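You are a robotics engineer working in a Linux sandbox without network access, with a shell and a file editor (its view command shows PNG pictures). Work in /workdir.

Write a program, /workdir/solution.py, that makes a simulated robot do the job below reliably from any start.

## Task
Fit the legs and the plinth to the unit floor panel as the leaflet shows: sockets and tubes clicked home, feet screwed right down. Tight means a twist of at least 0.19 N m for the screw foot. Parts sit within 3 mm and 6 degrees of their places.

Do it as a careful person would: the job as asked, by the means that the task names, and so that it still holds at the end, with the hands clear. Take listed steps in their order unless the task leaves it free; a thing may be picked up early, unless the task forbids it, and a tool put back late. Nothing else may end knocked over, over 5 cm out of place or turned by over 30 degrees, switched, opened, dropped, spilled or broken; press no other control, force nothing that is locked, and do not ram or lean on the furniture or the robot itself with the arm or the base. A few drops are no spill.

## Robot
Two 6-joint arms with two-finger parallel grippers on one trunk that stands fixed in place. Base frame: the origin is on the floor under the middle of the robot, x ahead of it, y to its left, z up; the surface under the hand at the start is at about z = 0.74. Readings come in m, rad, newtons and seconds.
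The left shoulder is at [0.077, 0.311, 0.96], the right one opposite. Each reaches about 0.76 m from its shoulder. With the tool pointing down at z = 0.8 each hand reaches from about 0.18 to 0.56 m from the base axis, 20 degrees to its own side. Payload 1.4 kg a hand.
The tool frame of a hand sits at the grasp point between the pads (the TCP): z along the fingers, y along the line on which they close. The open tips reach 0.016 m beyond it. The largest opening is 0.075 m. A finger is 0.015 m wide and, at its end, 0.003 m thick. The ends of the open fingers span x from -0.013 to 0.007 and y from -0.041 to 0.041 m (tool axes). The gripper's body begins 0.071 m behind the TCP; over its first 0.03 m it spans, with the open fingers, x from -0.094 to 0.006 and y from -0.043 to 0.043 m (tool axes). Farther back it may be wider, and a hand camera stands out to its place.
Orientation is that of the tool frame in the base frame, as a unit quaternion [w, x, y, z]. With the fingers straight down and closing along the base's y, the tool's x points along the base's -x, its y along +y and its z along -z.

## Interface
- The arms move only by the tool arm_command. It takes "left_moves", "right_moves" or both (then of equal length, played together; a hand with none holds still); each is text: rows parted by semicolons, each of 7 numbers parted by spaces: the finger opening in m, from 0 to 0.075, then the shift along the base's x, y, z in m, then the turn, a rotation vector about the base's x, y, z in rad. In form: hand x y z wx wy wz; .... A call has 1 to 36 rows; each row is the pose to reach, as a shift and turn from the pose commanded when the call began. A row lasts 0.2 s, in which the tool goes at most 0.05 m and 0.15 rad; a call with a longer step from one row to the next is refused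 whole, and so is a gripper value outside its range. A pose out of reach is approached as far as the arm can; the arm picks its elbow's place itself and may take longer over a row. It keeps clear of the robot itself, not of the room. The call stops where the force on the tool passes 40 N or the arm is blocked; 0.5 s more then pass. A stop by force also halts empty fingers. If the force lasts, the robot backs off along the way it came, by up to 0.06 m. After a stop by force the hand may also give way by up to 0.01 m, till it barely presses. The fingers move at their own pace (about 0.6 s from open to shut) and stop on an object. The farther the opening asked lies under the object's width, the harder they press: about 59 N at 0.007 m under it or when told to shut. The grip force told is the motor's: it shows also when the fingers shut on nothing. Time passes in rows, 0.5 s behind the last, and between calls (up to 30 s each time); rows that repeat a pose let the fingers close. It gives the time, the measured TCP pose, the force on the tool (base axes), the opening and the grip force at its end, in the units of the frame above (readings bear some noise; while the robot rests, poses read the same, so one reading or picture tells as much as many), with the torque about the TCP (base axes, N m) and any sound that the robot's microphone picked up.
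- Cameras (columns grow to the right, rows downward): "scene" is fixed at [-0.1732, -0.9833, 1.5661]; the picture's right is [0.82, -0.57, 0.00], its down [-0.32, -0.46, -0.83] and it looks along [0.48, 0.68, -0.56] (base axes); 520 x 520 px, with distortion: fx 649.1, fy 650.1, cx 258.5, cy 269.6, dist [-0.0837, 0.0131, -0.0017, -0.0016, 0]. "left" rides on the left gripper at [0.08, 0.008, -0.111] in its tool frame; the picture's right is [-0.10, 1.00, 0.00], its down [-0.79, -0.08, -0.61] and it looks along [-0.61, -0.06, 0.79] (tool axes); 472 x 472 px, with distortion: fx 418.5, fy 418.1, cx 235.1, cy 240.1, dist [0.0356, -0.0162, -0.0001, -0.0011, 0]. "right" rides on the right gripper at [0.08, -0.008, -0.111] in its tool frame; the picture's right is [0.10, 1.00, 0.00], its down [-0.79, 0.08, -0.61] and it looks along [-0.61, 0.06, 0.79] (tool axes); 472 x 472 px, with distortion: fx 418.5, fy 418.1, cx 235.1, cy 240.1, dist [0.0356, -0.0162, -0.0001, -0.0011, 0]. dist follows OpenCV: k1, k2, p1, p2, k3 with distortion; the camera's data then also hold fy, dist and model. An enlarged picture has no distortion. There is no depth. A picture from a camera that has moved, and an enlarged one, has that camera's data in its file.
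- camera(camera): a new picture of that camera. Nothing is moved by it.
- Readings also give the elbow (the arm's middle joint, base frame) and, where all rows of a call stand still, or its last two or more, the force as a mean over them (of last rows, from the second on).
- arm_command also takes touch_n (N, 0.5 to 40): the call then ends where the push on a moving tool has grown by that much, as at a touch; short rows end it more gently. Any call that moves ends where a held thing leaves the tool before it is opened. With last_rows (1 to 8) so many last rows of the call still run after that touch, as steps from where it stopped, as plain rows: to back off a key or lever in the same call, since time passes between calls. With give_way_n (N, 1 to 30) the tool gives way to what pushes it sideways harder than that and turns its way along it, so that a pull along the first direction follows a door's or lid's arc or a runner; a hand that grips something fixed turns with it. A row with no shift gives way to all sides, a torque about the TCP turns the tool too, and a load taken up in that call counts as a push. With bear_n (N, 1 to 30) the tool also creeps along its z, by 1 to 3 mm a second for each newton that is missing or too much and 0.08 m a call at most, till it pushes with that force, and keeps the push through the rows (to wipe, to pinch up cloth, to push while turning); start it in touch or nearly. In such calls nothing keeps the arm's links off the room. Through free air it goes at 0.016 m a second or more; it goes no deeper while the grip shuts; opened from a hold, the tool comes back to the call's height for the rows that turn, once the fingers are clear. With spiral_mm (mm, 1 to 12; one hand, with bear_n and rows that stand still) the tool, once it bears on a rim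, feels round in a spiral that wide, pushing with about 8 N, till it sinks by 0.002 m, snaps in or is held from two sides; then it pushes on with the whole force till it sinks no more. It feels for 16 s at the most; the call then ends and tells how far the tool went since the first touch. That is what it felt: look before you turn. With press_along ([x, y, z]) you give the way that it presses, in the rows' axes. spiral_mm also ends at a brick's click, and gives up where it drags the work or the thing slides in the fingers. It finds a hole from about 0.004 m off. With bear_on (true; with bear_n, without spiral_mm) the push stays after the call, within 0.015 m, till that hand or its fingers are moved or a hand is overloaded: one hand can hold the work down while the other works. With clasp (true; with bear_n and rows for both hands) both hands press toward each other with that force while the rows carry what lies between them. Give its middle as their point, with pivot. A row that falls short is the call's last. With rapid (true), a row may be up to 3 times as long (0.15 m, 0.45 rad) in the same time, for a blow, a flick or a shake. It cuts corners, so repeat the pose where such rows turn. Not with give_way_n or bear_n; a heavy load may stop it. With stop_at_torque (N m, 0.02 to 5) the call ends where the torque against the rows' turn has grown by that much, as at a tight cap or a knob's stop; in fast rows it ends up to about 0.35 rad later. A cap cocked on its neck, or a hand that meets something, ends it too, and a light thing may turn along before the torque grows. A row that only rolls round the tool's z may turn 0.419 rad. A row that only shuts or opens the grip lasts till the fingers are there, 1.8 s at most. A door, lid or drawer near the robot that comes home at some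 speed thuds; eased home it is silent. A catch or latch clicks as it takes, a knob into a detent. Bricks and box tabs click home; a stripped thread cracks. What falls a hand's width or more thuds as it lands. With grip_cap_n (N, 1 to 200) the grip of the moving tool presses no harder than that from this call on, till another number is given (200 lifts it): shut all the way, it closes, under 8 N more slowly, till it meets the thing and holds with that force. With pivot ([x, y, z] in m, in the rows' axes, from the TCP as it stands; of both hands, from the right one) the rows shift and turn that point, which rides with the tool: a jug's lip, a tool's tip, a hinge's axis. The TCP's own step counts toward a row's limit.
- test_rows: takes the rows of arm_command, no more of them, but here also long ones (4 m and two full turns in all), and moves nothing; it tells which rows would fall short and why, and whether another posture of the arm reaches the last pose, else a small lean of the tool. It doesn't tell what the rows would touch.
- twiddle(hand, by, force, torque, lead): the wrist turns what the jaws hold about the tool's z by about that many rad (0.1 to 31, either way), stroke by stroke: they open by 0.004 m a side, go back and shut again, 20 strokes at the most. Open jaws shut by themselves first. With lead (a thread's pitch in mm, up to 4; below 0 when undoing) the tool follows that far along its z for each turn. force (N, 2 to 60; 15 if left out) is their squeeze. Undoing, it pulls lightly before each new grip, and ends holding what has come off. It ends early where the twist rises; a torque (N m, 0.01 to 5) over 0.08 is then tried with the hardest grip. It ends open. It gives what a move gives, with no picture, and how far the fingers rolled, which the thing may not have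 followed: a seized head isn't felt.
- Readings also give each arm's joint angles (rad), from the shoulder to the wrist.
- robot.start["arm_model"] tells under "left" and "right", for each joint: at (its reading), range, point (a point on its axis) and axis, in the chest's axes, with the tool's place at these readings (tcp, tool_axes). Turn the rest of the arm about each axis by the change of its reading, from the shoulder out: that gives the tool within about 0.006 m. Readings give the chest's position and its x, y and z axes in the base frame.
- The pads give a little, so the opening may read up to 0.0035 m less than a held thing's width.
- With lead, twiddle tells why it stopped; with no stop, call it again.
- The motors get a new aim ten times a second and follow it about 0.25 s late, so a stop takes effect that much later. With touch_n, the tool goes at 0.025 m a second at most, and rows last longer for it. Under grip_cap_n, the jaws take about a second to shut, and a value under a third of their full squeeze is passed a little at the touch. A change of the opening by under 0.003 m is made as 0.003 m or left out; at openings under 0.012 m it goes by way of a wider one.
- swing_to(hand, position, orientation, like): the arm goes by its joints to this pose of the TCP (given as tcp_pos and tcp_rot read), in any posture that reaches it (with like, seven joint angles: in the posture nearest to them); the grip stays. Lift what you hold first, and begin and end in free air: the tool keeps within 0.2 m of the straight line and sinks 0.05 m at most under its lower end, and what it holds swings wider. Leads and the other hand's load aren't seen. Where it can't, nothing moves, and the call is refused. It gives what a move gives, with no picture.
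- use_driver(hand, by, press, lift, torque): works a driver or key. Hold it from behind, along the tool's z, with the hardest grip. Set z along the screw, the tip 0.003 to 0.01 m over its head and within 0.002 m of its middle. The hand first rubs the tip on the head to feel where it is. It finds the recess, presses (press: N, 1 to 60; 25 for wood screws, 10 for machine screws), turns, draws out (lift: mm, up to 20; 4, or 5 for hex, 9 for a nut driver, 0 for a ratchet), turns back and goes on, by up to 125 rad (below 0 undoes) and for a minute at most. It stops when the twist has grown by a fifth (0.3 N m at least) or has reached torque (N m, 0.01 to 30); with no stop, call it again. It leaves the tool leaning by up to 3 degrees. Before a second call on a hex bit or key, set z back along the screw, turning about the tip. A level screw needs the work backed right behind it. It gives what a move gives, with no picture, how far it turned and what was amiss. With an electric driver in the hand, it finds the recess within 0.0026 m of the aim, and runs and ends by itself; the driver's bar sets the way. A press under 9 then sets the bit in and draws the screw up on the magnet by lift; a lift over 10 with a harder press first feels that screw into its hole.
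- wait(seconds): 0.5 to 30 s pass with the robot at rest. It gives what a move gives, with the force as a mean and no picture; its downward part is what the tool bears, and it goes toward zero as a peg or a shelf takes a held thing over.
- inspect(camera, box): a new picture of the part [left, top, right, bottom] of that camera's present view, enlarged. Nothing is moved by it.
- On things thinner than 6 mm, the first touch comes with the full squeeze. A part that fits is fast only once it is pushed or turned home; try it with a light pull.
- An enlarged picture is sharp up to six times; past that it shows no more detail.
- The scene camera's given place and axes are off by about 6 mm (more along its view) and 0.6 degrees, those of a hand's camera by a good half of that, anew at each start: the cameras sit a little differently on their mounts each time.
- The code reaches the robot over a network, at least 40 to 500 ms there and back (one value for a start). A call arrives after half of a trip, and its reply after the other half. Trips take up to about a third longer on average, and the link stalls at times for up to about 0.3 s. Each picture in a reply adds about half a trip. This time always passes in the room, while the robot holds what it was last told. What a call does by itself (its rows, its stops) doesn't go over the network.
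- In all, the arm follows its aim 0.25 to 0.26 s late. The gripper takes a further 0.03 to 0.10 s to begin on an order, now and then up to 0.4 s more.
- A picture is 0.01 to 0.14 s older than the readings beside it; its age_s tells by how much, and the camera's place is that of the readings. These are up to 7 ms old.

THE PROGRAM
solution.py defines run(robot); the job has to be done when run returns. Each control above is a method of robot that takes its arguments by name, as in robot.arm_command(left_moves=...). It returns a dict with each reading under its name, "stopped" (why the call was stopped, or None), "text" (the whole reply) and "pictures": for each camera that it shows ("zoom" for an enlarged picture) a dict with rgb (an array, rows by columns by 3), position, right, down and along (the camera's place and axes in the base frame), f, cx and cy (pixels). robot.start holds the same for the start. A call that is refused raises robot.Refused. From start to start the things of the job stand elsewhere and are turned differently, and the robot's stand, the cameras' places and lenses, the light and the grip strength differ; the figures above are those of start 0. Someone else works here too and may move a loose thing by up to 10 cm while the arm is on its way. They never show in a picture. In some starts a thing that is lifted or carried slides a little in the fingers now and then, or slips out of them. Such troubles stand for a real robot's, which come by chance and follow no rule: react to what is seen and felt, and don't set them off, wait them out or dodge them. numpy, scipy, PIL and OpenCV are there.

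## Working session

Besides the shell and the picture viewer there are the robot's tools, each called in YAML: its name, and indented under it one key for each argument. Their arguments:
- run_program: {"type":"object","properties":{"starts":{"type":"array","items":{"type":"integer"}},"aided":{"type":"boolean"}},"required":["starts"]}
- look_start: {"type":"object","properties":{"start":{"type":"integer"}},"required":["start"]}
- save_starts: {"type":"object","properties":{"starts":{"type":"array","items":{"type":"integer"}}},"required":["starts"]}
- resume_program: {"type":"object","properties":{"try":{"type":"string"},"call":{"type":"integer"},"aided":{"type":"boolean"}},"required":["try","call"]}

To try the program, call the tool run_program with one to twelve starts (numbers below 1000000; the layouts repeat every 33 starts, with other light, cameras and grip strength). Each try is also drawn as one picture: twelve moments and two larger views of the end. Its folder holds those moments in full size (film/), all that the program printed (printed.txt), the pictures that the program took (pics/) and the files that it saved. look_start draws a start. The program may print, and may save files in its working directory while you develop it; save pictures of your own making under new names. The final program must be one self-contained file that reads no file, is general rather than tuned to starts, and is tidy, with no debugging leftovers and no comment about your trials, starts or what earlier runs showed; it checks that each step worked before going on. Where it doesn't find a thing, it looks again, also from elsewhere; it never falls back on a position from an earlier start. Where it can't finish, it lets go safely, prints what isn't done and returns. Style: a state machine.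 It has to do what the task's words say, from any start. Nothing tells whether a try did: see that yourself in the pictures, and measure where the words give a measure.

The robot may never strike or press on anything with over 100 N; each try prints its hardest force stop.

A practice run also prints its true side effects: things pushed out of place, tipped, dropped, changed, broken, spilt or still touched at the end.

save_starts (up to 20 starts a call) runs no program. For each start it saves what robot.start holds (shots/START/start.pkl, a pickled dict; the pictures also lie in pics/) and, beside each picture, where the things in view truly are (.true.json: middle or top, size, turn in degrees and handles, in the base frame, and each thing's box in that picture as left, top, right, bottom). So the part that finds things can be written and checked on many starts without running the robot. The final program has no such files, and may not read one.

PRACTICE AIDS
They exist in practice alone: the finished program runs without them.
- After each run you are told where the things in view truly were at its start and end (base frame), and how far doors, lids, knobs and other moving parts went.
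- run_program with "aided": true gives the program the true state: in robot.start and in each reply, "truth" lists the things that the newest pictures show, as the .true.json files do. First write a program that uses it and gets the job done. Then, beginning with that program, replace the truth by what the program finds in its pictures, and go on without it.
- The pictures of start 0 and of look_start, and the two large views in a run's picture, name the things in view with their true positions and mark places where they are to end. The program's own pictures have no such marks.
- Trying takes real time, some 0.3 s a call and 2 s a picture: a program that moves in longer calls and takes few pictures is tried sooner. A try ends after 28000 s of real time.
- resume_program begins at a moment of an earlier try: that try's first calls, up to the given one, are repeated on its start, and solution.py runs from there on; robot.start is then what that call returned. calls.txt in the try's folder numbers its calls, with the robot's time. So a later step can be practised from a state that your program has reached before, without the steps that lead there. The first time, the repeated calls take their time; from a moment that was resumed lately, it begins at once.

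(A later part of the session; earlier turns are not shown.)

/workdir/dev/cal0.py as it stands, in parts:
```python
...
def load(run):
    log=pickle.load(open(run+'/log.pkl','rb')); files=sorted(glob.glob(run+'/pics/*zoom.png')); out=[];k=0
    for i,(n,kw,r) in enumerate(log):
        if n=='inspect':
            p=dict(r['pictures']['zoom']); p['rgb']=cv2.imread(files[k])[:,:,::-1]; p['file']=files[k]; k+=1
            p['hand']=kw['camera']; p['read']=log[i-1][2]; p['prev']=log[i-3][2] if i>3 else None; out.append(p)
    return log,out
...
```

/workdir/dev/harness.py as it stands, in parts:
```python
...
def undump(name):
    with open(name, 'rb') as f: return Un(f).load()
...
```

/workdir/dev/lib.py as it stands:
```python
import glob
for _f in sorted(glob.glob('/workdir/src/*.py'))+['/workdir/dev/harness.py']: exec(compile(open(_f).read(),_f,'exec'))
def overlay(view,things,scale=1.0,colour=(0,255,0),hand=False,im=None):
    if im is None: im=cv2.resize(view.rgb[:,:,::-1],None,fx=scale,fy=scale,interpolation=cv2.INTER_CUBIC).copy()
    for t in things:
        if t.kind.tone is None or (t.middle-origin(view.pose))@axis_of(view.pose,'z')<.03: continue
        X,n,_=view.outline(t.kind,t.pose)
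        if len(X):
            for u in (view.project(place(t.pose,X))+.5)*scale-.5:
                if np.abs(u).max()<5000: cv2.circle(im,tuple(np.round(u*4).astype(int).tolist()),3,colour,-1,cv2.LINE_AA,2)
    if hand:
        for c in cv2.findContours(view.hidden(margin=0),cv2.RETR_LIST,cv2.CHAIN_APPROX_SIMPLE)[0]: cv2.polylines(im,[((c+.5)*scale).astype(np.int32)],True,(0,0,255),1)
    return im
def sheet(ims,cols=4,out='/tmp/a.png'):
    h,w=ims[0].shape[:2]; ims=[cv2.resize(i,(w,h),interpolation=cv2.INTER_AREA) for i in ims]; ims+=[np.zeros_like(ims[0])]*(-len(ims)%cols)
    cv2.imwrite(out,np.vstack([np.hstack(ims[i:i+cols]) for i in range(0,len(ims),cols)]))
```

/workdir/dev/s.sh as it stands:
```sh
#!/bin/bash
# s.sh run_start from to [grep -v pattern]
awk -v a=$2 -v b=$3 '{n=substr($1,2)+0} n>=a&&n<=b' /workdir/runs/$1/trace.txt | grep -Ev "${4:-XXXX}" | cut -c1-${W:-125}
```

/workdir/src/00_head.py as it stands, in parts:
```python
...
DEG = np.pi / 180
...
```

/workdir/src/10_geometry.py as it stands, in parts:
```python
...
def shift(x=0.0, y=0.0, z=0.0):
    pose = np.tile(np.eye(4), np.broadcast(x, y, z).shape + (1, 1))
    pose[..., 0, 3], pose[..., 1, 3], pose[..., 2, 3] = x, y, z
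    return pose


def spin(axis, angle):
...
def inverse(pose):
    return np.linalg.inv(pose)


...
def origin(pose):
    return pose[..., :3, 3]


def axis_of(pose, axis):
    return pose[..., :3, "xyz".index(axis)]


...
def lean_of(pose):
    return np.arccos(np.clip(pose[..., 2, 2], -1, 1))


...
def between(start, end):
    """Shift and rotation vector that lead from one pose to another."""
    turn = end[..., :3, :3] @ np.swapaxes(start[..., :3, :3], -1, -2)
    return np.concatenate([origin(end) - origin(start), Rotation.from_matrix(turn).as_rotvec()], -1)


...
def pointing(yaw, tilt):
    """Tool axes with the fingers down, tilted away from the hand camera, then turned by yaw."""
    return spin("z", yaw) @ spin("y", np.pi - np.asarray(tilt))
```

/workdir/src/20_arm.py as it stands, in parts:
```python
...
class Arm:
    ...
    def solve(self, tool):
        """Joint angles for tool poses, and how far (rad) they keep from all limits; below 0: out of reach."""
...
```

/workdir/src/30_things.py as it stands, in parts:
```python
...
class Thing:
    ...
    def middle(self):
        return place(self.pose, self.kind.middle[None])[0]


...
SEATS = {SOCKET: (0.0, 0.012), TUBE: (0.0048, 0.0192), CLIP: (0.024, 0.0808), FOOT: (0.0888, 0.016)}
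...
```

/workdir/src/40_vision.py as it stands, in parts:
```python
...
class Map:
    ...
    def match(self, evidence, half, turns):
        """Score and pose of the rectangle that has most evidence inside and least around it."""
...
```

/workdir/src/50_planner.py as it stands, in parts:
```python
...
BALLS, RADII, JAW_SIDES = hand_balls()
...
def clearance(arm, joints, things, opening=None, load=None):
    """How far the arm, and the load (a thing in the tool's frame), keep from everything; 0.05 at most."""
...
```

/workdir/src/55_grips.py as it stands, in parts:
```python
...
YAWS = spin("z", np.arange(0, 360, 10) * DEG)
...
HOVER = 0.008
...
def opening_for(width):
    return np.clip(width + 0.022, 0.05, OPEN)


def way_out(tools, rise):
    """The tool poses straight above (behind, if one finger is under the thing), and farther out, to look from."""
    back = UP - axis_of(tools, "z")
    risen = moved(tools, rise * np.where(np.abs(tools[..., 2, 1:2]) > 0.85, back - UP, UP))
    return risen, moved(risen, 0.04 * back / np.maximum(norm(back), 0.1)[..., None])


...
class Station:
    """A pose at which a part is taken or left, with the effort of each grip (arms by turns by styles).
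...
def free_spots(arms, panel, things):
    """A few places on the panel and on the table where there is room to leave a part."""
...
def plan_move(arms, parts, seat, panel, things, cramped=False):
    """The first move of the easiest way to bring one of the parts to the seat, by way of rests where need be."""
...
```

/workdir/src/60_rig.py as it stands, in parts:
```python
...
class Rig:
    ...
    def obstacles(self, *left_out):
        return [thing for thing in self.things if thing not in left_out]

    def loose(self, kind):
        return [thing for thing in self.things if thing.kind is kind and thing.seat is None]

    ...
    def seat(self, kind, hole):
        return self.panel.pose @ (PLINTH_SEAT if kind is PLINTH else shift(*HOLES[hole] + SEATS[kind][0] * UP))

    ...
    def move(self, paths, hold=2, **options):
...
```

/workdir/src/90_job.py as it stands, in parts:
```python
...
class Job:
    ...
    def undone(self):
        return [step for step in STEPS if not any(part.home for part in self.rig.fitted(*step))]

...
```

```bash
cd /workdir; cat > dev/lg.py <<'E'
# lg.py run_start from to [thing] [text width]: the calls
import pickle,sys,numpy as np,re
np.set_printoptions(precision=3,suppress=True,linewidth=200)
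L=pickle.load(open(f'/workdir/runs/{sys.argv[1]}/log.pkl','rb'))
n0=int(re.match(r'\[(\d+)',open(f'/workdir/runs/{sys.argv[1]}/trace.txt').readlines()[-1]).group(1))-len(L)
last=None
for i in range(int(sys.argv[2]),int(sys.argv[3])+1):
    name,kw,d=L[i-1-n0]; h='left' if 'left_moves' in kw or kw.get('camera')=='left' else 'right'
    rows=kw.get(h+'_moves','').split(';')
    if name=='inspect': print(i,'look',kw['camera'])
    else: print(i,h,len(rows),np.array(d[h+'_tcp_pos']),d[h+'_force'],d[h+'_gripper_width'],d['stopped'] or '',' '.join(l for l in d['text'].split('\n') if not l.startswith(('left_','right_','chest','clock','left joints','right joints')))[:int(sys.argv[5]) if len(sys.argv)>5 else 100])
    if len(sys.argv)>4 and d.get('truth'):
        t=[(t['centre'],t['yaw'],t['tilt']) for t in d['truth'] if sys.argv[4] in t['name']]
        if t!=last: print('    ',t)
        last=t
E
python3 dev/lg.py 031_start15 393 404 clip; python3 dev/lg.py 031_start1 708 716 clip 300
```

```text
393 left 15 [0.409 0.375 0.819] [0.9, 0.4, 1.6] 0.0639  
     [([0.47, -0.524, 0.748], 94.0, 0)]
394 look left
     [([0.39, 0.401, 0.748], 53.0, 0), ([0.47, -0.524, 0.748], 94.0, 0)]
395 left 8 [0.392 0.388 0.755] [0.4, -1.9, 9.5] 0.0638  
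     [([0.373, 0.421, 0.748], 46.0, 0), ([0.47, -0.524, 0.748], 94.0, 0)]
396 left 3 [0.392 0.388 0.756] [-5.7, -1.0, 2.4] 0.0638  
397 left 3 [0.403 0.389 0.755] [-4.8, -0.1, 3.3] 0.0639  
398 left 3 [0.4   0.389 0.755] [4.2, -1.4, -2.4] 0.0639  
399 left 1 [0.4   0.389 0.755] [2.1, -0.6, -1.6] 0.0  
     [([0.378, 0.429, 0.748], 58.0, 0), ([0.47, -0.524, 0.748], 94.0, 0)]
400 left 1 [0.4   0.389 0.755] [2.3, -0.6, -2.0] 0.064  
401 left 8 [0.403 0.378 0.816] [-1.0, 1.3, -2.5] 0.064  
402 left 14 [0.244 0.382 1.019] [2.8, 0.3, 0.9] 0.064  
403 right 10 [ 0.335 -0.183  0.905] [1.3, 0.0, 2.1] 0.0528  
404 look right
     [([0.47, -0.524, 0.748], 94.0, 0)]
708 right 24 [0.353 0.172 0.815] [-5.8, -8.3, 0.1] 0.0623  
     [([0.362, 0.202, 0.748], -1.0, 0), ([0.564, 0.001, 0.79], -90.0, 0)]
709 look right
710 right 8 [0.368 0.176 0.76 ] [-4.8, -5.5, 4.6] 0.0623  
711 right 3 [0.366 0.178 0.761] [4.8, 5.7, 4.0] 0.0623  
712 right 3 [0.366 0.179 0.761] [4.5, 5.1, 3.7] 0.0623  
713 right 3 [0.373 0.202 0.767] [-0.6, -1.5, 2.2] 0.0623  
714 right 1 [0.373 0.204 0.767] [-3.3, -3.9, 2.3] 0.0125  
     [([0.369, 0.194, 0.748], -19.0, 0), ([0.564, 0.001, 0.79], -90.0, 0)]
715 right 1 [0.374 0.203 0.768] [0.9, -0.2, 0.6] 0.0645  
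     [([0.368, 0.194, 0.748], -19.0, 0), ([0.564, 0.001, 0.79], -90.0, 0)]
716 right 9 [0.373 0.198 0.821] [5.9, 9.7, -1.0] 0.0645  
```

```bash
cd /workdir; dev/s.sh 031_start29 322 600 'peck|press|find_panel|ends|in hand' ; ls runs/031_start29/ck_03[3-9]* runs/031_start1/ck_04[45]*; dev/s.sh 031_start1 450 520 'peck|press|find_panel|ends|in hand'
```

```text
[325 556s]   TRUE leg tube [ 0.4 -0.3  0.2] yaw 254 tilt 0 panel [0.49, -0.05] -97.0000
[325 556s] MOVE tube 3 right [ 0.43 -0.28  0.76] 90 tilt 30 ('rest', array([ 0.36, -0.3 ,  0.74]), 0) 3.0000
[328 575s]   relocate tube [-1.  1.  1. -8.  0. -9.] 91 0.7800
[330 579s]   shut 0.0310 [ 1.4 -0.1 -0.9  2.6 -1.1 -0.9] [-0.3  0.3  2.7]
[332 581s]   ! arm_command stopped in row 1 (right hand): the held thing left the tool; the commanded pose is now the measure
[332 581s] SETBACK take a part slipped out of the right hand
[361 636s] survey 11 0 missing [('tube', 90)]
[361 636s] SETBACK choose no tube can be brought to its seat
[409 748s] survey 20 0 missing [('plinth', 0), ('foot', 0), ('foot', 0), ('foot', 0), ('foot', 0), ('tube', 90), ('clip', 0),
[409 748s] SETBACK choose no tube can be brought to its seat
[457 856s] survey 20 0 missing [('plinth', 0), ('foot', 0), ('foot', 0), ('foot', 0), ('foot', 0), ('tube', 90), ('clip', 0),
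[457 856s] SETBACK choose no tube can be brought to its seat
[505 972s] survey 20 1 missing [('foot', 0), ('foot', 0), ('foot', 0), ('foot', 0), ('tube', 90), ('clip', 0), ('clip', 0)]
[505 972s] SETBACK choose no tube can be brought to its seat
[556 1094s] survey 20 1 missing [('foot', 0), ('foot', 0), ('foot', 0), ('foot', 0), ('tube', 89), ('clip', 0), ('clip', 0)]
[556 1094s] SETBACK choose no tube can be brought to its seat
runs/031_start1/ck_0450_choose.pkl
runs/031_start1/ck_0450_recover.pkl
runs/031_start1/ck_0455_survey.pkl
runs/031_start29/ck_0332_recover.pkl
runs/031_start29/ck_0337_survey.pkl
runs/031_start29/ck_0361_choose.pkl
runs/031_start29/ck_0361_recover.pkl
runs/031_start29/ck_0367_survey.pkl
[450 719s]   TRUE leg tube [-0.5  0.3  0.2] yaw 259 tilt 0 panel [0.5, -0.102] -92.0000
[450 719s] SETBACK choose no tube can be brought to its seat
[497 807s] survey 20 1 missing [('foot', 1), ('foot', 0), ('tube', 90), ('foot', 1), ('clip', 0)]
[497 807s] MOVE tube 3 right [ 0.5  -0.4   0.75] 90 tilt 10 ('rest', array([ 0.44, -0.38,  0.76]), 90) 1.5000
[500 838s]   relocate tube [ 1.  4. -2. -5. -0. -3.] 81 0.6500
[503 843s]   shut 0.0308 [-0.2 -0.3 -0.2 -3.3  1.2  2. ] [ 0.4 -1.3  3.2]
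[510 854s]   down [-0.  -1.3 -1.8 -0.1 -1.5  0.9] [ 0.6 -0.4  3.1]
[512 857s] MOVE tube 3 right [ 0.39 -0.38  0.76] 90 tilt 40 ('rest', array([ 0.39, -0.3 ,  0.74]), 0) 1.9000
[514 861s]   relocate tube [-1.  3. -3.  1.  1. -5.] 97 1.0000
[519 868s]   shut 0.0306 [-16.3  -0.9  -3.5   2.7  39.4 -21.4] [-1.9  0.2  2.1]
```

```bash
cd /workdir; cat > dev/t1.py <<'E'
exec(open('/workdir/dev/lib.py').read())
import time
for f in sys.argv[1:]:
    job,n=undump(f); rig=job.rig; kind,hole=job.undone()[0]
    print(f,kind.name,hole,origin(rig.panel.pose).round(2))
    print([(t.kind.name,t.middle[:2].round(2).tolist()) for t in rig.things if t.kind.tone and not t.seat])
    for p in rig.loose(kind):
        s=Station(rig.arms,p,rig.obstacles(p)); print(' part',p.middle.round(2),axis_of(p.pose,'z').round(2),s.taking.min((1,2)),np.isfinite(s.taking).sum())
    print(' spots',np.round(free_spots(rig.arms,rig.panel.pose,rig.things),2).tolist())
    g=Station(rig.arms,Thing(kind,rig.seat(kind,hole)),rig.things,final=True); print(' goal',g.taking.min((1,2)))
    t=time.time()
    try: m=plan_move(rig.arms,rig.loose(kind),rig.seat(kind,hole),rig.panel.pose,rig.things); print(m.cost,m.final,origin(m.goal),lean_of(m.goal)/DEG)
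    except Setback as e: print(e)
    print(time.time()-t)
E
python3 dev/t1.py runs/031_start29/ck_0361_choose.pkl runs/031_start1/ck_0450_choose.pkl; dev/s.sh 031_start1 514 530 'peck|press|find_panel|ends|in hand';  python3 dev/lg.py 031_start1 513 519 tube 300
```

```text
runs/031_start29/ck_0361_choose.pkl tube 3 [ 0.5  -0.05  0.76]
[('panel', [0.5, -0.05]), ('stand', [0.68, -0.0]), ('holder', [0.54, -0.31]), ('holder', [0.54, 0.22]), ('plinth', [0.7, -0.0]), ('foot', [0.58, -0.44]), ('foot', [0.75, 0.31]), ('foot', [0.39, 0.34]), ('foot', [0.76, -0.21]), ('clip', [0.5, 0.4]), ('clip', [0.41, -0.45]), ('tube', [0.44, -0.28])]
 part [ 0.44 -0.28  0.75] [ 0.07  1.   -0.01] [inf inf] 0
 spots [[0.36, -0.29, 0.74], [0.36, 0.21, 0.74], [0.48, -0.05, 0.76], [0.5, -0.53, 0.74], [0.62, 0.39, 0.74]]
 goal [0.0887 1.4616]
no tube can be brought to its seat
22.0264835357666
runs/031_start1/ck_0450_choose.pkl tube 3 [ 0.51 -0.1   0.76]
[('panel', [0.51, -0.1]), ('stand', [0.68, -0.01]), ('holder', [0.6, -0.37]), ('holder', [0.54, 0.16]), ('plinth', [0.69, -0.0]), ('foot', [0.58, 0.33]), ('foot', [0.63, -0.52]), ('foot', [0.59, 0.2]), ('clip', [0.31, 0.31]), ('foot', [0.31, -0.28]), ('tube', [0.5, -0.4]), ('clip', [0.47, -0.52])]
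 part [ 0.5  -0.4   0.75] [ 0.07 -1.    0.  ] [inf inf] 0
 spots [[0.37, -0.38, 0.74], [0.39, -0.38, 0.74], [0.43, 0.36, 0.74], [0.45, 0.34, 0.74], [0.49, -0.1, 0.76]]
 goal [0.0828 2.5595]
no tube can be brought to its seat
20.169880867004395
[514 861s]   relocate tube [-1.  3. -3.  1.  1. -5.] 97 1.0000
[519 868s]   shut 0.0306 [-16.3  -0.9  -3.5   2.7  39.4 -21.4] [-1.9  0.2  2.1]
[526 880s]   down [ 1.8 -1.6 -1.5 -1.5 -6.4 -8.8] [-3.9  1.2  4.6]
[528 883s] MOVE tube 3 right [ 0.39 -0.3   0.79] 0 tilt 0 final 0.1000
[530 889s]   relocate tube [ 3. -2. -2. -8. -1.  0.] 102 1.0000
513 right 8 [ 0.36  -0.377  0.813] [4.8, -1.0, -1.3] 0.0528  
     [([0.543, -0.209, 0.813], -95.0, 0), ([0.551, 0.001, 0.813], -89.0, 0), ([0.429, 0.006, 0.813], 167.0, 0), ([0.38, -0.376, 0.756], 90.0, 90)]
514 look right
515 right 8 [ 0.369 -0.374  0.752] [-1.9, -0.5, 7.9] 0.0528  
516 right 3 [ 0.37  -0.374  0.752] [-13.0, 1.5, 12.1] 0.0526  
517 right 3 [ 0.37  -0.374  0.751] [-13.3, 2.5, 13.3] 0.0526  
518 right 3 [ 0.37  -0.374  0.751] [-15.5, 1.3, 14.9] 0.0528  
519 right 1 [ 0.391 -0.374  0.757] [-1.9, 0.2, 2.1] 0.0306  
     [([0.543, -0.209, 0.813], -95.0, 0), ([0.551, 0.001, 0.813], -89.0, 0), ([0.429, 0.006, 0.813], 167.0, 0), ([0.393, -0.377, 0.761], 87.0, 92)]
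```

```bash
cd /workdir; dev/s.sh 031_start4 990 1060 'peck|press|find_panel|ends'; python3 dev/lg.py 031_start4 996 1004 foot 300 | cut -c1-200;  dev/s.sh 031_start29 1080 1095 'peck|press|find_panel|ends';  python3 dev/lg.py 031_start29 1086 1094 foot 300 | cut -c1-200; dev/s.sh 031_start31 1030 1110 'peck|press|find_panel|ends'
```

```text
[996 1877s]   TRUE screw foot [ 1.3 -0.8  0.2] yaw 116 tilt 0 panel [0.504, 0.042] -91.0000
[996 1877s] MOVE foot 3 left [0.78 0.31 0.76] 0 tilt 64 ('rest', array([0.38, 0.32, 0.77]), 90) 4.2000
[998 1893s]   relocate foot [  3.  -6.  -1.  11. -10.   0.] 93 0.9800
[1002 1899s]   shut 0.0000 [ 1.3  0.3  1.9  2.7 -9.  -0.2] [ 0.2 -1.2  1.9]
[1004 1903s] SETBACK take the foot was missed
[1046 1974s] survey 16 0 missing [('foot', 0)]
[1046 1974s] MOVE foot 3 left [0.81 0.3  0.76] 0 tilt 64 ('rest', array([0.38, 0.32, 0.77]), 90) 4.2000
[1048 1988s]   relocate foot [-2. -4. -2. 10. -4. -0.] 97 0.9900
[1052 1994s]   shut 0.0000 [ 0.2  1.3  0.7  1.4 -0.2  4.8] [-9.5 -0.8  3. ]
[1054 1998s] SETBACK take the foot was missed
996 look left
     [([0.779, 0.306, 0.76], 58.0, 0), ([0.43, 0.147, 0.867], 25.0, 0), ([0.552, 0.146, 0.867], 22.0, 0), ([0.55, -0.064, 0.867], 155.0, 0)]
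997 left 24 [0.708 0.32  0.82 ] [0.6, -0.6, 1.8] 0.0497  
998 look left
999 left 8 [0.757 0.3   0.79 ] [-9.7, 0.0, 3.8] 0.0497  
     [([0.785, 0.305, 0.76], 59.0, 0), ([0.43, 0.147, 0.867], 25.0, 0), ([0.552, 0.146, 0.867], 22.0, 0), ([0.55, -0.064, 0.867], 155.0, 0)]
1000 left 3 [0.753 0.303 0.783] [0.4, 0.1, 2.8] 0.0497  
1001 left 3 [0.752 0.304 0.78 ] [0.8, -0.1, 2.6] 0.0497  
1002 left 1 [0.751 0.303 0.778] [0.2, -1.2, 1.9] 0.0  
     [([0.804, 0.303, 0.76], -132.0, 0), ([0.43, 0.147, 0.867], 25.0, 0), ([0.552, 0.146, 0.867], 22.0, 0), ([0.55, -0.064, 0.867], 155.0, 0)]
1003 left 1 [0.751 0.303 0.778] [0.6, -1.4, 3.4] 0.05  
1004 left 9 [0.712 0.308 0.816] [7.5, 0.3, -4.5] 0.05  
[1084 2219s]   TRUE screw foot [ 0.5 -0.3  0.2] yaw 169 tilt 0 panel [0.491, -0.043] -98.0000
[1084 2219s] MOVE foot 3 right [ 0.76 -0.21  0.76] 0 tilt 64 ('rest', array([ 0.37, -0.32,  0.77]), 90) 4.2000
[1087 2237s]   relocate foot [-0.  2. -5. -3. -9. -0.] 89 1.0000
[1092 2245s]   shut 0.0000 [ 0.1  0.1  0.7  2.7  3.  -2.5] [ 0.  -0.3 -1.9]
[1094 2249s] SETBACK take the foot was missed
1086 right 19 [ 0.691 -0.245  0.817] [-7.9, -0.1, 3.1] 0.0498  
     [([0.431, 0.071, 0.867], 71.0, 0), ([0.523, -0.154, 0.867], -58.0, 0), ([0.552, 0.054, 0.867], -35.0, 0), ([0.753, -0.215, 0.76], 155.0, 0)]
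1087 look right
1088 right 8 [ 0.729 -0.225  0.779] [-11.2, -0.2, 4.0] 0.0498  
1089 right 3 [ 0.727 -0.225  0.772] [-12.1, -0.1, 4.3] 0.0498  
1090 right 3 [ 0.728 -0.225  0.773] [0.7, -1.1, -1.9] 0.0498  
1091 right 3 [ 0.727 -0.224  0.774] [2.9, -1.6, -2.2] 0.0498  
1092 right 1 [ 0.728 -0.224  0.774] [0.0, -0.3, -1.9] 0.0  
     [([0.431, 0.071, 0.867], 71.0, 0), ([0.523, -0.154, 0.867], -58.0, 0), ([0.552, 0.054, 0.867], -35.0, 0), ([0.792, -0.193, 0.761], 134.0, 3)]
1093 right 1 [ 0.728 -0.224  0.774] [-1.7, -1.0, -1.4] 0.0503  
1094 right 8 [ 0.691 -0.244  0.81 ] [8.9, 0.4, -4.4] 0.0503  
[1030 2308s]   check [0.18 0.16 0.55] 48.4000 True
[1037 2319s]   TRUE screw foot [0.3 0.2 0.2] yaw -86 tilt 0 panel [0.548, -0.104] -91.0000
[1037 2319s] MOVE foot 3 right [ 0.76 -0.43  0.76] 0 tilt 64 ('rest', array([ 0.43, -0.35,  0.77]), 90) 4.4000
[1039 2337s]   relocate foot [ -3.   4.   3. -15.  -9.   0.] 90 1.0000
[1043 2345s]   shut 0.0151 [-0.3 -0.3  1.1  2.5  2.4  1.5] [-1.4  1.2  0. ]
[1045 2350s]   ! arm_command stopped in row 5 (right hand): the held thing left the tool; the commanded pose is now the measu
[1045 2350s] SETBACK take a part slipped out of the right hand
[1082 2429s] survey 14 0 missing [('foot', 0)]
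[1082 2429s] MOVE foot 3 right [ 0.72 -0.44  0.76] 0 tilt 45 ('rest', array([ 0.42, -0.34,  0.74]), 0) 1.6000
[1085 2442s]   relocate foot [-0.  2. -0. -8. -9. -0.] 107 0.9900
[1088 2448s]   shut 0.0531 [ 0.6 -0.2  0.8  6.  -4.2 -9.1] [-4.1  1.3  2.3]
[1091 2453s]   in hand [ 2.8  0.2 -0.7 -4.7 -8.3  1.6] 73 0.8200
[1093 2457s]   in hand [ 0.6 -0.1 -0.2 -0.5 -4.7  1. ] 75 0.8200
[1095 2462s]   down [  0.8  -2.1  -1.7  -4.9  -8.1 -12.7] [-1.7 -1.4  2.5]
[1097 2466s] MOVE foot 3 right [ 0.42 -0.34  0.76] 0 tilt 10 final 0.3000
[1099 2469s]   relocate foot [-2. -0.  2. -5. -9.  0.] 96 1.0000
[1103 2478s]   shut 0.0529 [ 1.1  1.2  0.9  4.1 -3.5 -3.7] [1.1 0.6 0.2]
[1106 2481s]   in hand [ 0.8  0.4 -0.7 -2.9 -8.7 -0.2] 77 0.9600
[1106 2481s]   approach tilt 9 [0.    0.    0.054]
[1108 2486s]   in hand [-0.2 -0.1  0.1  2.3  0.  -0.3] 30 0.7900
[1108 2486s]   panel [-0.5 -2.3 -0.  -0.  -0.  -3.9] 36 0.8600 [0.5 0.3 1. ]
[1108 2486s]   base [ 0.1  0.5 -0.4 -0.2 -0.1  0. ] 44 0.5300 [0.5 0.2 0.6]
```

```bash
cd /workdir; cat dev/layouts.py | head -30; cat > dev/t2.py <<'E'
exec(open('/workdir/dev/lib.py').read())
job,n=undump('runs/031_start4/ck_0996_choose.pkl'); arm=job.rig.arms[1]; arm.offset[:]=0
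RADII[-3]=0.022
for roll in (0,15,25,35,45,60,90):
  out=[]
  for t in (50,55,58,61,64,67,70,75,80):
    r=np.arange(0.6,0.8,0.001)
    T=shift(0.06+r,0.3,0.74+0.034)@pointing(0,t*DEG)@spin('z',roll*DEG)@shift(0.002,0,-0.013)
    q,room=arm.solve(T); ok=room>0.012; i=np.flatnonzero(ok)[-1]
    out.append(f'{t}:{r[i]:.3f}/{clearance(arm,q[i],[],0.07)*1e3:.0f}')
  print(roll,' '.join(out))
E
python3 dev/t2.py
```

```text
import json
def layout(s):
    seen = {}
    for f in sorted(glob.glob(f'/workdir/shots/{s}/pics/*.true.json'), key=lambda f: 'scene' not in f):
        d = json.load(open(f)); d = d if isinstance(d, list) else d.get('things', d)
        for t in d: seen.setdefault((t['name'], tuple(np.round(t['centre'], 2))), t)
    truth = list(seen.values()); tp = true_things(truth, 'panel')[0]
    panel = shift(*tp['centre'][:2], 0.758) @ spin('z', tp['yaw'] * DEG)
    return panel, things_from_truth(truth, panel), truth
def fake_rig(s):
    class R: start = pickle.load(open(f'/workdir/shots/{s}/start.pkl', 'rb'))
    rig = Rig(R); panel, things, truth = layout(s)
    rig.things = [Thing(PLATFORM, shift()), Thing(ROOM, shift(*origin(panel)[:2], TABLE)), Thing(PANEL, panel)] + things
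    return rig
0 50:0.701/27 55:0.718/15 58:0.727/6 61:0.735/-3 64:0.742/-12 67:0.749/-20 70:0.754/-29 75:0.762/-43 80:0.766/-56
15 50:0.702/20 55:0.718/17 58:0.727/9 61:0.735/-0 64:0.743/-9 67:0.749/-17 70:0.755/-26 75:0.762/-40 80:0.766/-53
25 50:0.703/15 55:0.720/14 58:0.728/13 61:0.736/5 64:0.743/-4 67:0.750/-12 70:0.755/-21 75:0.762/-34 80:0.766/-48
35 50:0.706/11 55:0.721/10 58:0.730/9 61:0.738/9 64:0.744/4 67:0.750/-5 70:0.756/-13 75:0.762/-26 80:0.766/-40
45 50:0.708/8 55:0.724/7 58:0.732/6 61:0.739/5 64:0.746/4 67:0.752/4 70:0.756/-3 75:0.762/-16 80:0.765/-29
60 50:0.714/5 55:0.728/3 58:0.736/2 61:0.743/1 64:0.749/0 67:0.754/-0 70:0.758/-1 75:0.763/-2 80:0.764/-10
90 50:0.726/3 55:0.739/1 58:0.745/0 61:0.750/-1 64:0.755/-1 67:0.758/-2 70:0.761/-3 75:0.763/-5 80:0.762/-13
```

```bash
cd /workdir; python3 dev/lg.py 031_start1 356 500 'holder' 0 | grep '^    ' | sort -u | head -4; python3 dev/lg.py 031_start1 340 500 'tube' 0 | grep '^    ' | grep -o '(\[0.[0-9]*, -0.[34][0-9]*, [0-9.]*\], [-0-9.]*, [0-9]*)' | uniq;  python3 dev/lg.py 031_start29 326 400 'holder' 0 | grep '^    ' | sort -u | head -4; python3 dev/lg.py 031_start29 326 650 'tube' 0 | grep '^    ' | grep -o '(\[0.[0-9]*, -0.[234][0-9]*, [0-9.]*\], [-0-9.]*, [0-9]*)' | uniq; dev/s.sh 031_start29 556 660 'peck|press|find_panel|ends|in hand'; dev/s.sh 031_start31 468 515 'peck|press|find_panel|ends|in hand'; ls runs/031_start29/ | grep -v '^v_\|^ck_'
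```

```text
     [([0.534, 0.157, 0.751], -96.0, 0)]
     [([0.593, -0.371, 0.751], -94.0, 0)]
     [([0.692, -0.007, 0.754], -81.0, 0)]
     []
([0.386, -0.301, 0.79], -103.0, 0)
([0.489, -0.397, 0.756], -176.0, 90)
([0.386, -0.3, 0.79], -103.0, 0)
([0.489, -0.397, 0.756], -176.0, 90)
([0.387, -0.302, 0.815], -103.0, 0)
([0.489, -0.397, 0.756], -176.0, 90)
([0.382, -0.301, 0.855], -103.0, 0)
([0.489, -0.397, 0.756], -176.0, 90)
     [([0.525, -0.316, 0.751], -90.0, 0)]
     [([0.525, 0.215, 0.751], -90.0, 0)]
     [([0.694, -0.011, 0.754], -96.0, 0)]
     []
([0.414, -0.279, 0.756], -89.0, 90)
([0.414, -0.279, 0.756], -139.0, 90)
([0.412, -0.277, 0.758], 174.0, 88)
([0.425, -0.28, 0.756], -5.0, 90)
([0.425, -0.28, 0.756], -4.0, 90)
([0.452, -0.281, 0.756], -3.0, 90)
([0.453, -0.281, 0.756], -2.0, 90)
([0.455, -0.281, 0.756], -1.0, 90)
([0.438, -0.286, 0.756], -3.0, 90)
([0.417, -0.289, 0.789], -3.0, 91)
([0.344, -0.288, 0.818], 89.0, 89)
([0.344, -0.288, 0.818], 90.0, 89)
([0.343, -0.289, 0.766], 90.0, 89)
([0.344, -0.288, 0.756], 90.0, 90)
([0.344, -0.282, 0.756], 90.0, 90)
([0.344, -0.285, 0.756], 89.0, 90)
([0.348, -0.285, 0.782], 88.0, 91)
([0.335, -0.283, 0.82], 89.0, 90)
([0.338, -0.386, 0.845], 30.0, 1)
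([0.347, -0.371, 0.802], 30.0, 1)
([0.347, -0.37, 0.79], 30.0, 1)
([0.348, -0.369, 0.79], 30.0, 0)
([0.347, -0.37, 0.79], 29.0, 0)
([0.35, -0.371, 0.815], 29.0, 0)
([0.348, -0.369, 0.856], 30.0, 0)
[556 1094s] survey 20 1 missing [('foot', 0), ('foot', 0), ('foot', 0), ('foot', 0), ('tube', 89), ('clip', 0), ('clip', 0)]
[556 1094s] SETBACK choose no tube can be brought to its seat
[604 1206s] survey 20 1 missing [('foot', 0), ('foot', 1), ('foot', 0), ('foot', 0), ('tube', 90), ('clip', 0), ('clip', 1)]
[604 1206s] MOVE tube 3 right [ 0.43 -0.28  0.76] 90 tilt 10 ('rest', array([ 0.41, -0.29,  0.76]), 90) 1.8000
[607 1241s]   relocate tube [ 2.  0. -2.  5. -1. -5.] 76 0.6400
[612 1248s]   shut 0.0300 [-25.5  -3.8  -9.9 -20.6 100.7 -19.1] [-5.4 -2.1 22.9]
[619 1260s]   down [-0.1 -0.7 -1.6 -2.2  0.7 -1.1] [-0.4 -1.4  3.9]
[621 1264s] MOVE tube 3 right [ 0.36 -0.29  0.76] 90 tilt 30 ('rest', array([ 0.36, -0.37,  0.74]), 0) 1.9000
[623 1268s]   relocate tube [ 1.  6. -1. -2. -6. -9.] 110 1.0000
[625 1272s]   shut 0.0310 [ 1.2  1.   0.4  0.8 -4.  12.7] [-0.4 -1.7  1.6]
[632 1286s]   down [ 1.  -0.5 -2.5 -5.  -6.6  0.7] [-3.6  2.   3.6]
[634 1290s] MOVE tube 3 right [ 0.36 -0.37  0.79] 0 tilt 0 final 0.1000
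[636 1296s]   relocate tube [  4.  -2.  -0. -14.  -2.   0.] 102 0.9900
[638 1300s]   shut 0.0310 [-0.2 -0.1 -1.8 -0.6  4.5  3.7] [-0.2 -1.3  2.8]
[641 1303s]   approach tilt 0 [0.    0.    0.039]
[643 1306s]   panel [ 6.4 -1.1 -0.6 -0.   0.1  8.2] 38 0.9300 [0.4 1.5 0.8]
[643 1306s]   base [ 0.6  0.4  0.  -0.   0.  -0. ] 57 0.9700 [0.2 0.1 0.6]
[649 1316s]   ! arm_command None | heard: snap
[653 1320s]   TRUE leg tube [0.9 0.3 0.2] yaw 160 tilt 0 panel [0.49, -0.05] -97.0000
[653 1320s] MOVE clip 0 right [ 0.41 -0.44  0.75] 1 tilt 5 ('rest', array([ 0.47, -0.04,  0.76]), 0) 1.2000
[655 1329s]   relocate clip [  0.  -0.  -3.   0.  -0. -11.] 67 0.6500
[658 1335s]   shut 0.0395 [ 0.9  1.   0.8  1.3 -1.7 -7.2] [-0.4  1.3  1.7]
[468 961s]   ! arm_command None | heard: snap
[472 967s]   TRUE leg tube [0.  0.  0.2] yaw 171 tilt 0 panel [0.549, -0.106] -90.0000
[472 967s] MOVE tube 3 right [ 0.39 -0.45  0.75] 90 tilt 40 ('rest', array([ 0.42, -0.34,  0.74]), 0) 2.5000
[475 981s]   relocate tube [ -1.  -0.   0.   0.  -0. -43.] 1 0.0100
[475 981s] SETBACK take the tube is not where it was
[508 1051s] survey 13 0 missing [('tube', 91)]
[508 1051s] MOVE tube 3 right [ 0.41 -0.35  0.75] 91 tilt 1 ('rest', array([ 0.47, -0.5 ,  0.76]), 90) 0.8000
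[511 1071s]   relocate tube [-2. -0. -1. -8.  2. -1.] 123 1.0000
calls.txt
film
film.png
log.pkl
pics
printed.txt
solution.py
survey_0505.pkl
survey_0556.pkl
survey_0604.pkl
survey_1136.pkl
trace.txt
```

```bash
cd /workdir; ls runs/031_start1/ck_077* runs/031_start19/ck_07* runs/031_start31/ck_08[01]*; cat > dev/t3.py <<'E'
exec(open('/workdir/dev/lib.py').read())
for f in sys.argv[1:]:
    job,n=undump(f); rig=job.rig; kind,hole=job.step; arm=[a for a in rig.arms if a.load][0]
    print(f,arm.name,'held vs plan',(between(inverse(job.move.hold),arm.load.pose)*1e3).round(0), 'tilt',lean_of(inverse(arm.load.pose)@spin('x',np.pi))/DEG)
    tools=rig.seat(kind,hole)@YAWS@inverse(arm.load.pose); rise=SEATS[kind][1]+HOVER
    q,room=arm.solve(np.array([tools,*way_out(tools,rise)])); gap=clearance(arm,q,rig.things,opening_for(arm.held_width))
    for i in np.argsort(-room.min(0))[:3]: print('  ',i,room[:,i].round(3),gap[:,i].round(4),(q[1,i]/DEG).round(0))
E
python3 dev/t3.py runs/031_start1/ck_0776_recover.pkl runs/031_start19/ck_0755_recover.pkl runs/031_start31/ck_0816_recover.pkl; dev/s.sh 031_start19 575 760 'press|find_panel|ends' | cut -c1-100
```

```text
runs/031_start1/ck_0776_recover.pkl
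runs/031_start19/ck_0717_recover.pkl
runs/031_start19/ck_0729_choose.pkl
runs/031_start19/ck_0748_recover.pkl
runs/031_start19/ck_0755_recover.pkl
runs/031_start19/ck_0759_recover.pkl
runs/031_start19/ck_0770_choose.pkl
runs/031_start31/ck_0806_choose.pkl
runs/031_start31/ck_0816_recover.pkl
runs/031_start1/ck_0776_recover.pkl left held vs plan [ 0.  0.  1. -7. -5. -6.] tilt 29.724323840948554
   6 [0.136 0.072 0.027] [0.0225 0.0373 0.05  ] [-31.  59. -55.  56.  -1.   2.]
   7 [0.129 0.066 0.02 ] [0.0225 0.0373 0.05  ] [-32.  59. -56.  57.   4.  -8.]
   5 [0.121 0.057 0.01 ] [0.0225 0.0373 0.05  ] [-30.  60. -57.  58.  -6.  11.]
runs/031_start19/ck_0755_recover.pkl left held vs plan [  0.   0.  -0.  -8. -10.   4.] tilt 34.40732766126729
   13 [-0.099 -0.156 -0.176] [0.0232 0.0353 0.05  ] [-28.  71. -76.  60.  -0.  -0.]
   14 [-0.11  -0.167 -0.189] [0.0213 0.0334 0.05  ] [-29.  71. -76.  61.   6. -10.]
   12 [-0.114 -0.171 -0.193] [0.0209 0.0329 0.05  ] [-27.  71. -76.  61.  -7.   9.]
runs/031_start31/ck_0816_recover.pkl right held vs plan [  1.   1.   1.  -6. -14.   8.] tilt 24.184309602265532
   2 [0.155 0.088 0.022] [0.0226 0.0378 0.05  ] [  8.  57. -53.  62.  -0.  -1.]
   3 [0.148 0.081 0.014] [0.0226 0.0378 0.05  ] [  7.  57. -54.  63.   4. -11.]
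   1 [0.146 0.079 0.012] [0.0226 0.0378 0.05  ] [  8.  57. -54.  63.  -4.   9.]
[576 953s]   peck [0. 0.] [0.2 0.8] sunk -1.3000 [ 2.9 -1.5  8.6]
[579 958s]   peck [-2.  1.] [-1.5  2.1] sunk 0.0000 [10.  -4.4  2.5]
[582 962s]   peck [-1. -1.] [-1.5  1.3] sunk 0.0000 [ 4.6 -1.4 10.2]
[585 967s]   peck [ 0.  -1.5] [ 4.6 -5.5] sunk -2.1000 [11.3 -3.9  2.4]
[588 971s]   peck [-1.  -1.5] [-0.8 -3.1] sunk -1.9000 [10.  -6.   1.6]
[591 976s]   peck [-2.5 -0.5] [-5.1  0.9] sunk -1.4000 [-5.4  1.3  2.4]
[594 980s]   peck [-2.  -0.5] [-1.6  1.2] sunk -0.2000 [2.  0.2 5.9]
[595 982s]   peck [-2.  -0.5] [-0.9  2.6] sunk -0.0000 [ 0.5 -1.1  6. ]
[596 983s]   peck [-2.  -0.5] [-1.6  2.6] sunk 0.9000 [ 2.7 -2.  10.6]
[599 988s]   peck [-3.   3.5] [-3.2  3.9] sunk -0.4000 [ 9.8 -4.2  0.4]
[600 990s]   peck [-3.   3.5] [-1.9  3.3] sunk 4.6000 [-7.5  4.  -0.4]
[601 991s]   lowered [-0.2  0.1 10.6 -2.2 -3.9 -0.5] [ 2.  -0.7  6.2]
[604 995s]   TRUE screw foot [-0.  -2.   0.2] yaw 35 tilt 0 panel [0.545, -0.05] -90.0000
[604 995s]   strokes left 70 tilt 40
[606 997s]   foot [-1.9  0.9 -0.5  0.   0.3 -0. ] 38 0.3500
[606 997s] SETBACK screw the foot is not in its tube
[644 1059s] survey 15 1 missing [('plinth', 1)]
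[644 1059s] MOVE foot 0 right [ 0.46 -0.26  0.76] 1 tilt 21 ('rest', array([ 0.53, -0.05,  0.76]), 0
[647 1067s]   relocate foot [-3.  0.  2.  1.  0. -0.] 82 0.8000
[650 1072s]   shut 0.0541 [-0.2 -0.8  1.5 -3.2 -1.  -1.5] [ 4.5  0.8 -0.2]
[653 1075s]   in hand [-0.3 -0.9 -0.9  1.5 -9.2  0.3] 73 0.9600
[655 1078s]   in hand [ 0.3  0.1 -0.3 -1.6 -0.8 -0.6] 66 0.8600
[657 1082s]   down [ 1.4 -1.4  1.7  9.7 -5.3 -2.5] [-7.5 -4.8  3.5]
[659 1086s] MOVE foot 0 left [ 0.53 -0.05  0.78] 0 tilt 35 final 2.5000
[662 1095s]   relocate foot [ 0.  3.  2. -8. -9.  0.] 78 0.8000
[667 1102s]   shut 0.0538 [-0.4  1.9 -1.9  1.9  7.3 -3.1] [-4.9  4.5  1.8]
[670 1106s]   in hand [ 0.3  0.3  0.1 -5.7 -6.8  1. ] 38 0.7800
[670 1106s]   approach tilt 35 [0.    0.    0.054]
[672 1108s]   in hand [  0.6  -0.2  -0.3   3.6 -13.6   0.6] 69 0.7700
[672 1108s]   panel [-5.7  0.4 -0.4  0.1  0.  -9. ] 20 0.9500 [1. 3. 1.]
[672 1108s]   base [-0.6 -0.8  0.   0.  -0.  -0. ] 7 0.1700 [0.8 0.5 0.6]
[672 1108s] SETBACK insert the panel is not where it was
[677 1118s]   approach tilt 34 [0.    0.    0.054]
[680 1126s]   in hand [-0.3  0.1  0.2 -2.8 -3.5 -1.1] 54 0.5900
[680 1126s]   panel [11.4 -0.4  1.1 -0.1 -0.1  8.7] 23 0.8500 [2.3 7.5 2.4]
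[680 1126s]   base [ 3.7  0.9  0.  -0.   0.  -0. ] 32 0.5000 [1.  0.4 0.7]
[683 1133s]   peck [0. 0.] [11.7 -2.9] sunk -33.1000 [-1.2  0.7 20.4]
[686 1139s]   peck [-6.  2.] [-7.9  3.1] sunk -32.2000 [ 6.9 -3.   3.4]
[689 1144s]   peck [-5.5  2. ] [-16.7   7.1] sunk -32.4000 [ 6.7 -2.1  3.8]
[692 1148s]   peck [-5.5  2. ] [-8.3  2.2] sunk -32.7000 [ 9.2 -4.2  6.2]
[695 1152s]   peck [-5.  2.] [-4.3  0.4] sunk -32.8000 [ 9.3 -4.7  5. ]
[698 1157s]   peck [-5.  3.] [-4.4  0.8] sunk -32.1000 [ 9.7 -5.7  5.2]
[701 1161s]   peck [-5.5  3.5] [-4.9  1.5] sunk -32.3000 [ 8.8 -5.5  5. ]
[704 1165s]   peck [-5.5  4. ] [-4.2  5.4] sunk -33.2000 [ 9.4 -4.8  3.2]
[707 1169s]   peck [-5.5  3.5] [-4.   4.3] sunk -32.8000 [11.6 -4.5  3.9]
[710 1174s]   peck [-7.   0.5] [-5.5  1. ] sunk -32.9000 [10.4 -4.   3.8]
[713 1178s]   peck [-6.5  4. ] [-6.3  2.7] sunk -32.7000 [10.2 -5.9  3.5]
[716 1182s]   peck [-7.5 -0.5] [-7.2 -0. ] sunk -32.7000 [11.4 -4.9  4.3]
[717 1183s] SETBACK insert the foot did not go in
[725 1203s]   in hand [  0.1  -0.5  -0.7 -14.2  -6.3   1.7] 92 0.9900
[727 1206s]   down [-3.2  1.7  3.3  6.1 14.6  1.6] [-1.2 -0.9  5.9]
[729 1210s] MOVE foot 0 left [0.41 0.31 0.76] 59 tilt 24 final 2.4000
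[731 1211s]   relocate foot [  -3.   -1.    2.  -29.  -11. -244.] 94 1.0000
[735 1218s]   shut 0.0531 [ 0.5  1.3  0.3 -1.6  1.8  5.2] [-0.9  1.7  2.1]
[738 1221s]   in hand [ 0.6 -1.   0.2 -3.1 -2.3 -1.8] 89 1.0000
[738 1221s]   approach tilt 35 [0.    0.    0.054]
[740 1224s]   in hand [  0.1   0.1  -0.2   7.7 -10.5  -1. ] 51 0.5700
[740 1224s]   panel [ -0.6   1.9   0.3   0.5  -0.  -39.9] 23 0.9200 [2.1 7.5 2.4]
[740 1224s]   base [-4.4 -5.  -0.7 -0.5  0.3  0. ] 27 0.3500 [1.  1.  1.1]
[743 1230s]   peck [0. 0.] [17.9 -2.6] sunk -18.8000 [ 3.8  6.3 11. ]
[746 1238s]   peck [-5.  4.] [-10.2   5.8] sunk -12.4000 [ 9.2 -3.7  1.2]
[747 1239s]   lowered [ -0.7   0.4  23.5 -15.2 -13.6  -3.2] [ 5.5 -1.8  6.1]
[748 1240s] SETBACK insert the foot did not go home
[755 1256s] SETBACK insert the foot sits badly in the fingers
[759 1262s] SETBACK insert the foot sits badly in the fingers
```

```bash
cd /workdir; dev/s.sh 031_start6 590 625 'find_panel|ends' | cut -c1-110; dev/s.sh 031_start11 818 832 'find_panel|ends' | cut -c1-110; dev/s.sh 031_start4 190 220 'find_panel|ends' | cut -c1-110; grep -h lowered runs/031*/trace.txt | awk -F'[][]' '{split($4,a," "); printf "%s ", a[3]}'
```

```text
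[592 1018s]   in hand [-1.  -1.1 -2.4 -4.9 -3.9 -0.8] 85 0.9400
[592 1018s]   approach tilt 25 [0.    0.    0.054]
[594 1023s]   in hand [ 0.1  0.  -0.1 -0.3 -0.  -1.4] 89 0.9900
[594 1023s]   panel [ 2.1  1.1  0.3 -0.  -0.   0.1] 3 0.1500 [1.4 0.9 0.9]
[594 1023s]   base [ 3.5  2.2  0.3 -0.1  0.  -0. ] 39 0.6300 [0.4 0.5 0.6]
[597 1028s]   peck [0. 0.] [2.6 0. ] sunk -3.7000 [6.7 8.8 4.3]
[600 1032s]   peck [-2.  -2.5] [-4.5 -3.3] sunk 2.6000 [7.4 8.6 1.2]
[601 1033s]   lowered [-0.4 -0.6 13.2 -0.3  1.2 -1.3] [5.7 7.7 2.3]
[602 1035s] SETBACK insert the foot did not go home
[610 1048s]   approach tilt 25 [0.    0.    0.054]
[613 1057s]   in hand [  0.6   0.8  -0.1  23.  -16.4   0.4] 86 0.9900
[613 1057s]   panel [ 2.5  0.3  0.3 -0.  -0.1 -0.1] 7 0.3500 [1.3 0.7 0.9]
[613 1057s]   base [4.1 1.  0.4 0.2 0.3 0. ] 36 0.5300 [0.4 0.6 0.6]
[616 1061s]   peck [0. 0.] [ 2.4 -0. ] sunk -3.3000 [6.4 7.8 4.5]
[619 1066s]   peck [-2.  -2.5] [-2.1 -2.7] sunk -3.2000 [6.7 7.2 3.2]
[622 1070s]   peck [-2. -1.] [-4.4 -1. ] sunk -2.2000 [6.5 9.  4.9]
[625 1075s]   peck [-1.  -1.5] [-5.1 -3.5] sunk 3.7000 [ 6.1 11.4  3.8]
[820 1898s]   in hand [-0.1 -0.6 -1.  13.3  7.4  1.6] 83 0.9900
[820 1898s]   approach tilt 5 [0.    0.    0.054]
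[822 1901s]   in hand [ 0.1  0.2 -0.2  5.3  1.   1.6] 68 0.9700
[822 1901s]   panel [-0.   2.7  0.1  0.   0.  -0.4] 12 0.6000 [1.  0.5 1. ]
[822 1901s]   base [ 0.9  2.   0.   0.2  0.2 -0. ] 28 0.4200 [0.4 0.5 0.6]
[825 1908s]   peck [0. 0.] [-0.1  0.8] sunk -3.6000 [ 3.8  2.7 12.9]
[828 1914s]   peck [-1.5 -2. ] [-2.1 -1.5] sunk 1.4000 [2.  1.3 2.5]
[829 1916s]   lowered [-0.  -0.1 13.   5.9  0.9 -0.3] [3.4 2.9 9.7]
[830 1918s] SETBACK insert the foot did not go home
[192 308s]   peck [0. 1.] [0.7 1.7] sunk 0.1000 [-3.3 -3.8  3.8]
[195 312s]   peck [-1.  0.] [-0.6  2.9] sunk 0.5000 [1.9 1.2 6.1]
[198 317s]   peck [-1.  0.] [-1.7  2.1] sunk 0.6000 [-4.3 -4.3  1.7]
[201 322s]   peck [1. 0.] [1.9 0.5] sunk -1.3000 [0.1 0.4 2.6]
[204 326s]   peck [-1.5 -0.5] [-0.2  0.4] sunk -1.8000 [1.3 2.  2.1]
[207 331s]   peck [-2. -1.] [-2.  -0.5] sunk -4.4000 [1.  0.7 2.4]
[210 336s]   peck [ 2.5 -1.5] [ 0.8 -3.2] sunk 0.2000 [0.7 1.6 5. ]
[212 339s]   press 10 [ 0.4  0.7 11.8] lean 1.0000 [ 1.5 -0.8 17.6]
[213 340s]   press 16 [-0.9  0.7 10.3] lean 0.3000 [-2.8 -3.5 17.8]
[214 342s]   press 21 [-2.1 -1.7  7.2] lean 0.2000 [ 2.5  3.  25.5]
[215 343s]   press 25 [-2.2 -3.   1.5] lean 0.6000 [-3.1 -3.9 26.2]
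[216 344s]   press 29 [-1.6 -2.2  2.1] lean 0.4000 [ 1.1 -0.6 28.7]
[217 346s]   press 33 [-0.7 -2.5  2. ] lean 0.4000 [ 0.5  0.4 33.7]
[218 348s]   press 0 [ 5.5  7.5 12.6] lean 2.0000 [3.8 2.7 5. ]
[219 349s] SETBACK insert the socket did not go home
3.9 -1.2 -1.1 -3.6 11.8 10.2 13. 12.8 8.5 2.5 -0.3 9.3 10.1 11.7 10.7 1.9 0.5 10.6 23.5 -0.7 -0.8 9.6 9.7 12.6 3.6 0.5 10.8 8.7 10.6 11.8 -1.4 -0.4 12.7 10. 11.6 -1. 0.3 11.7 12.3 13.2 12.7 11.7 
```

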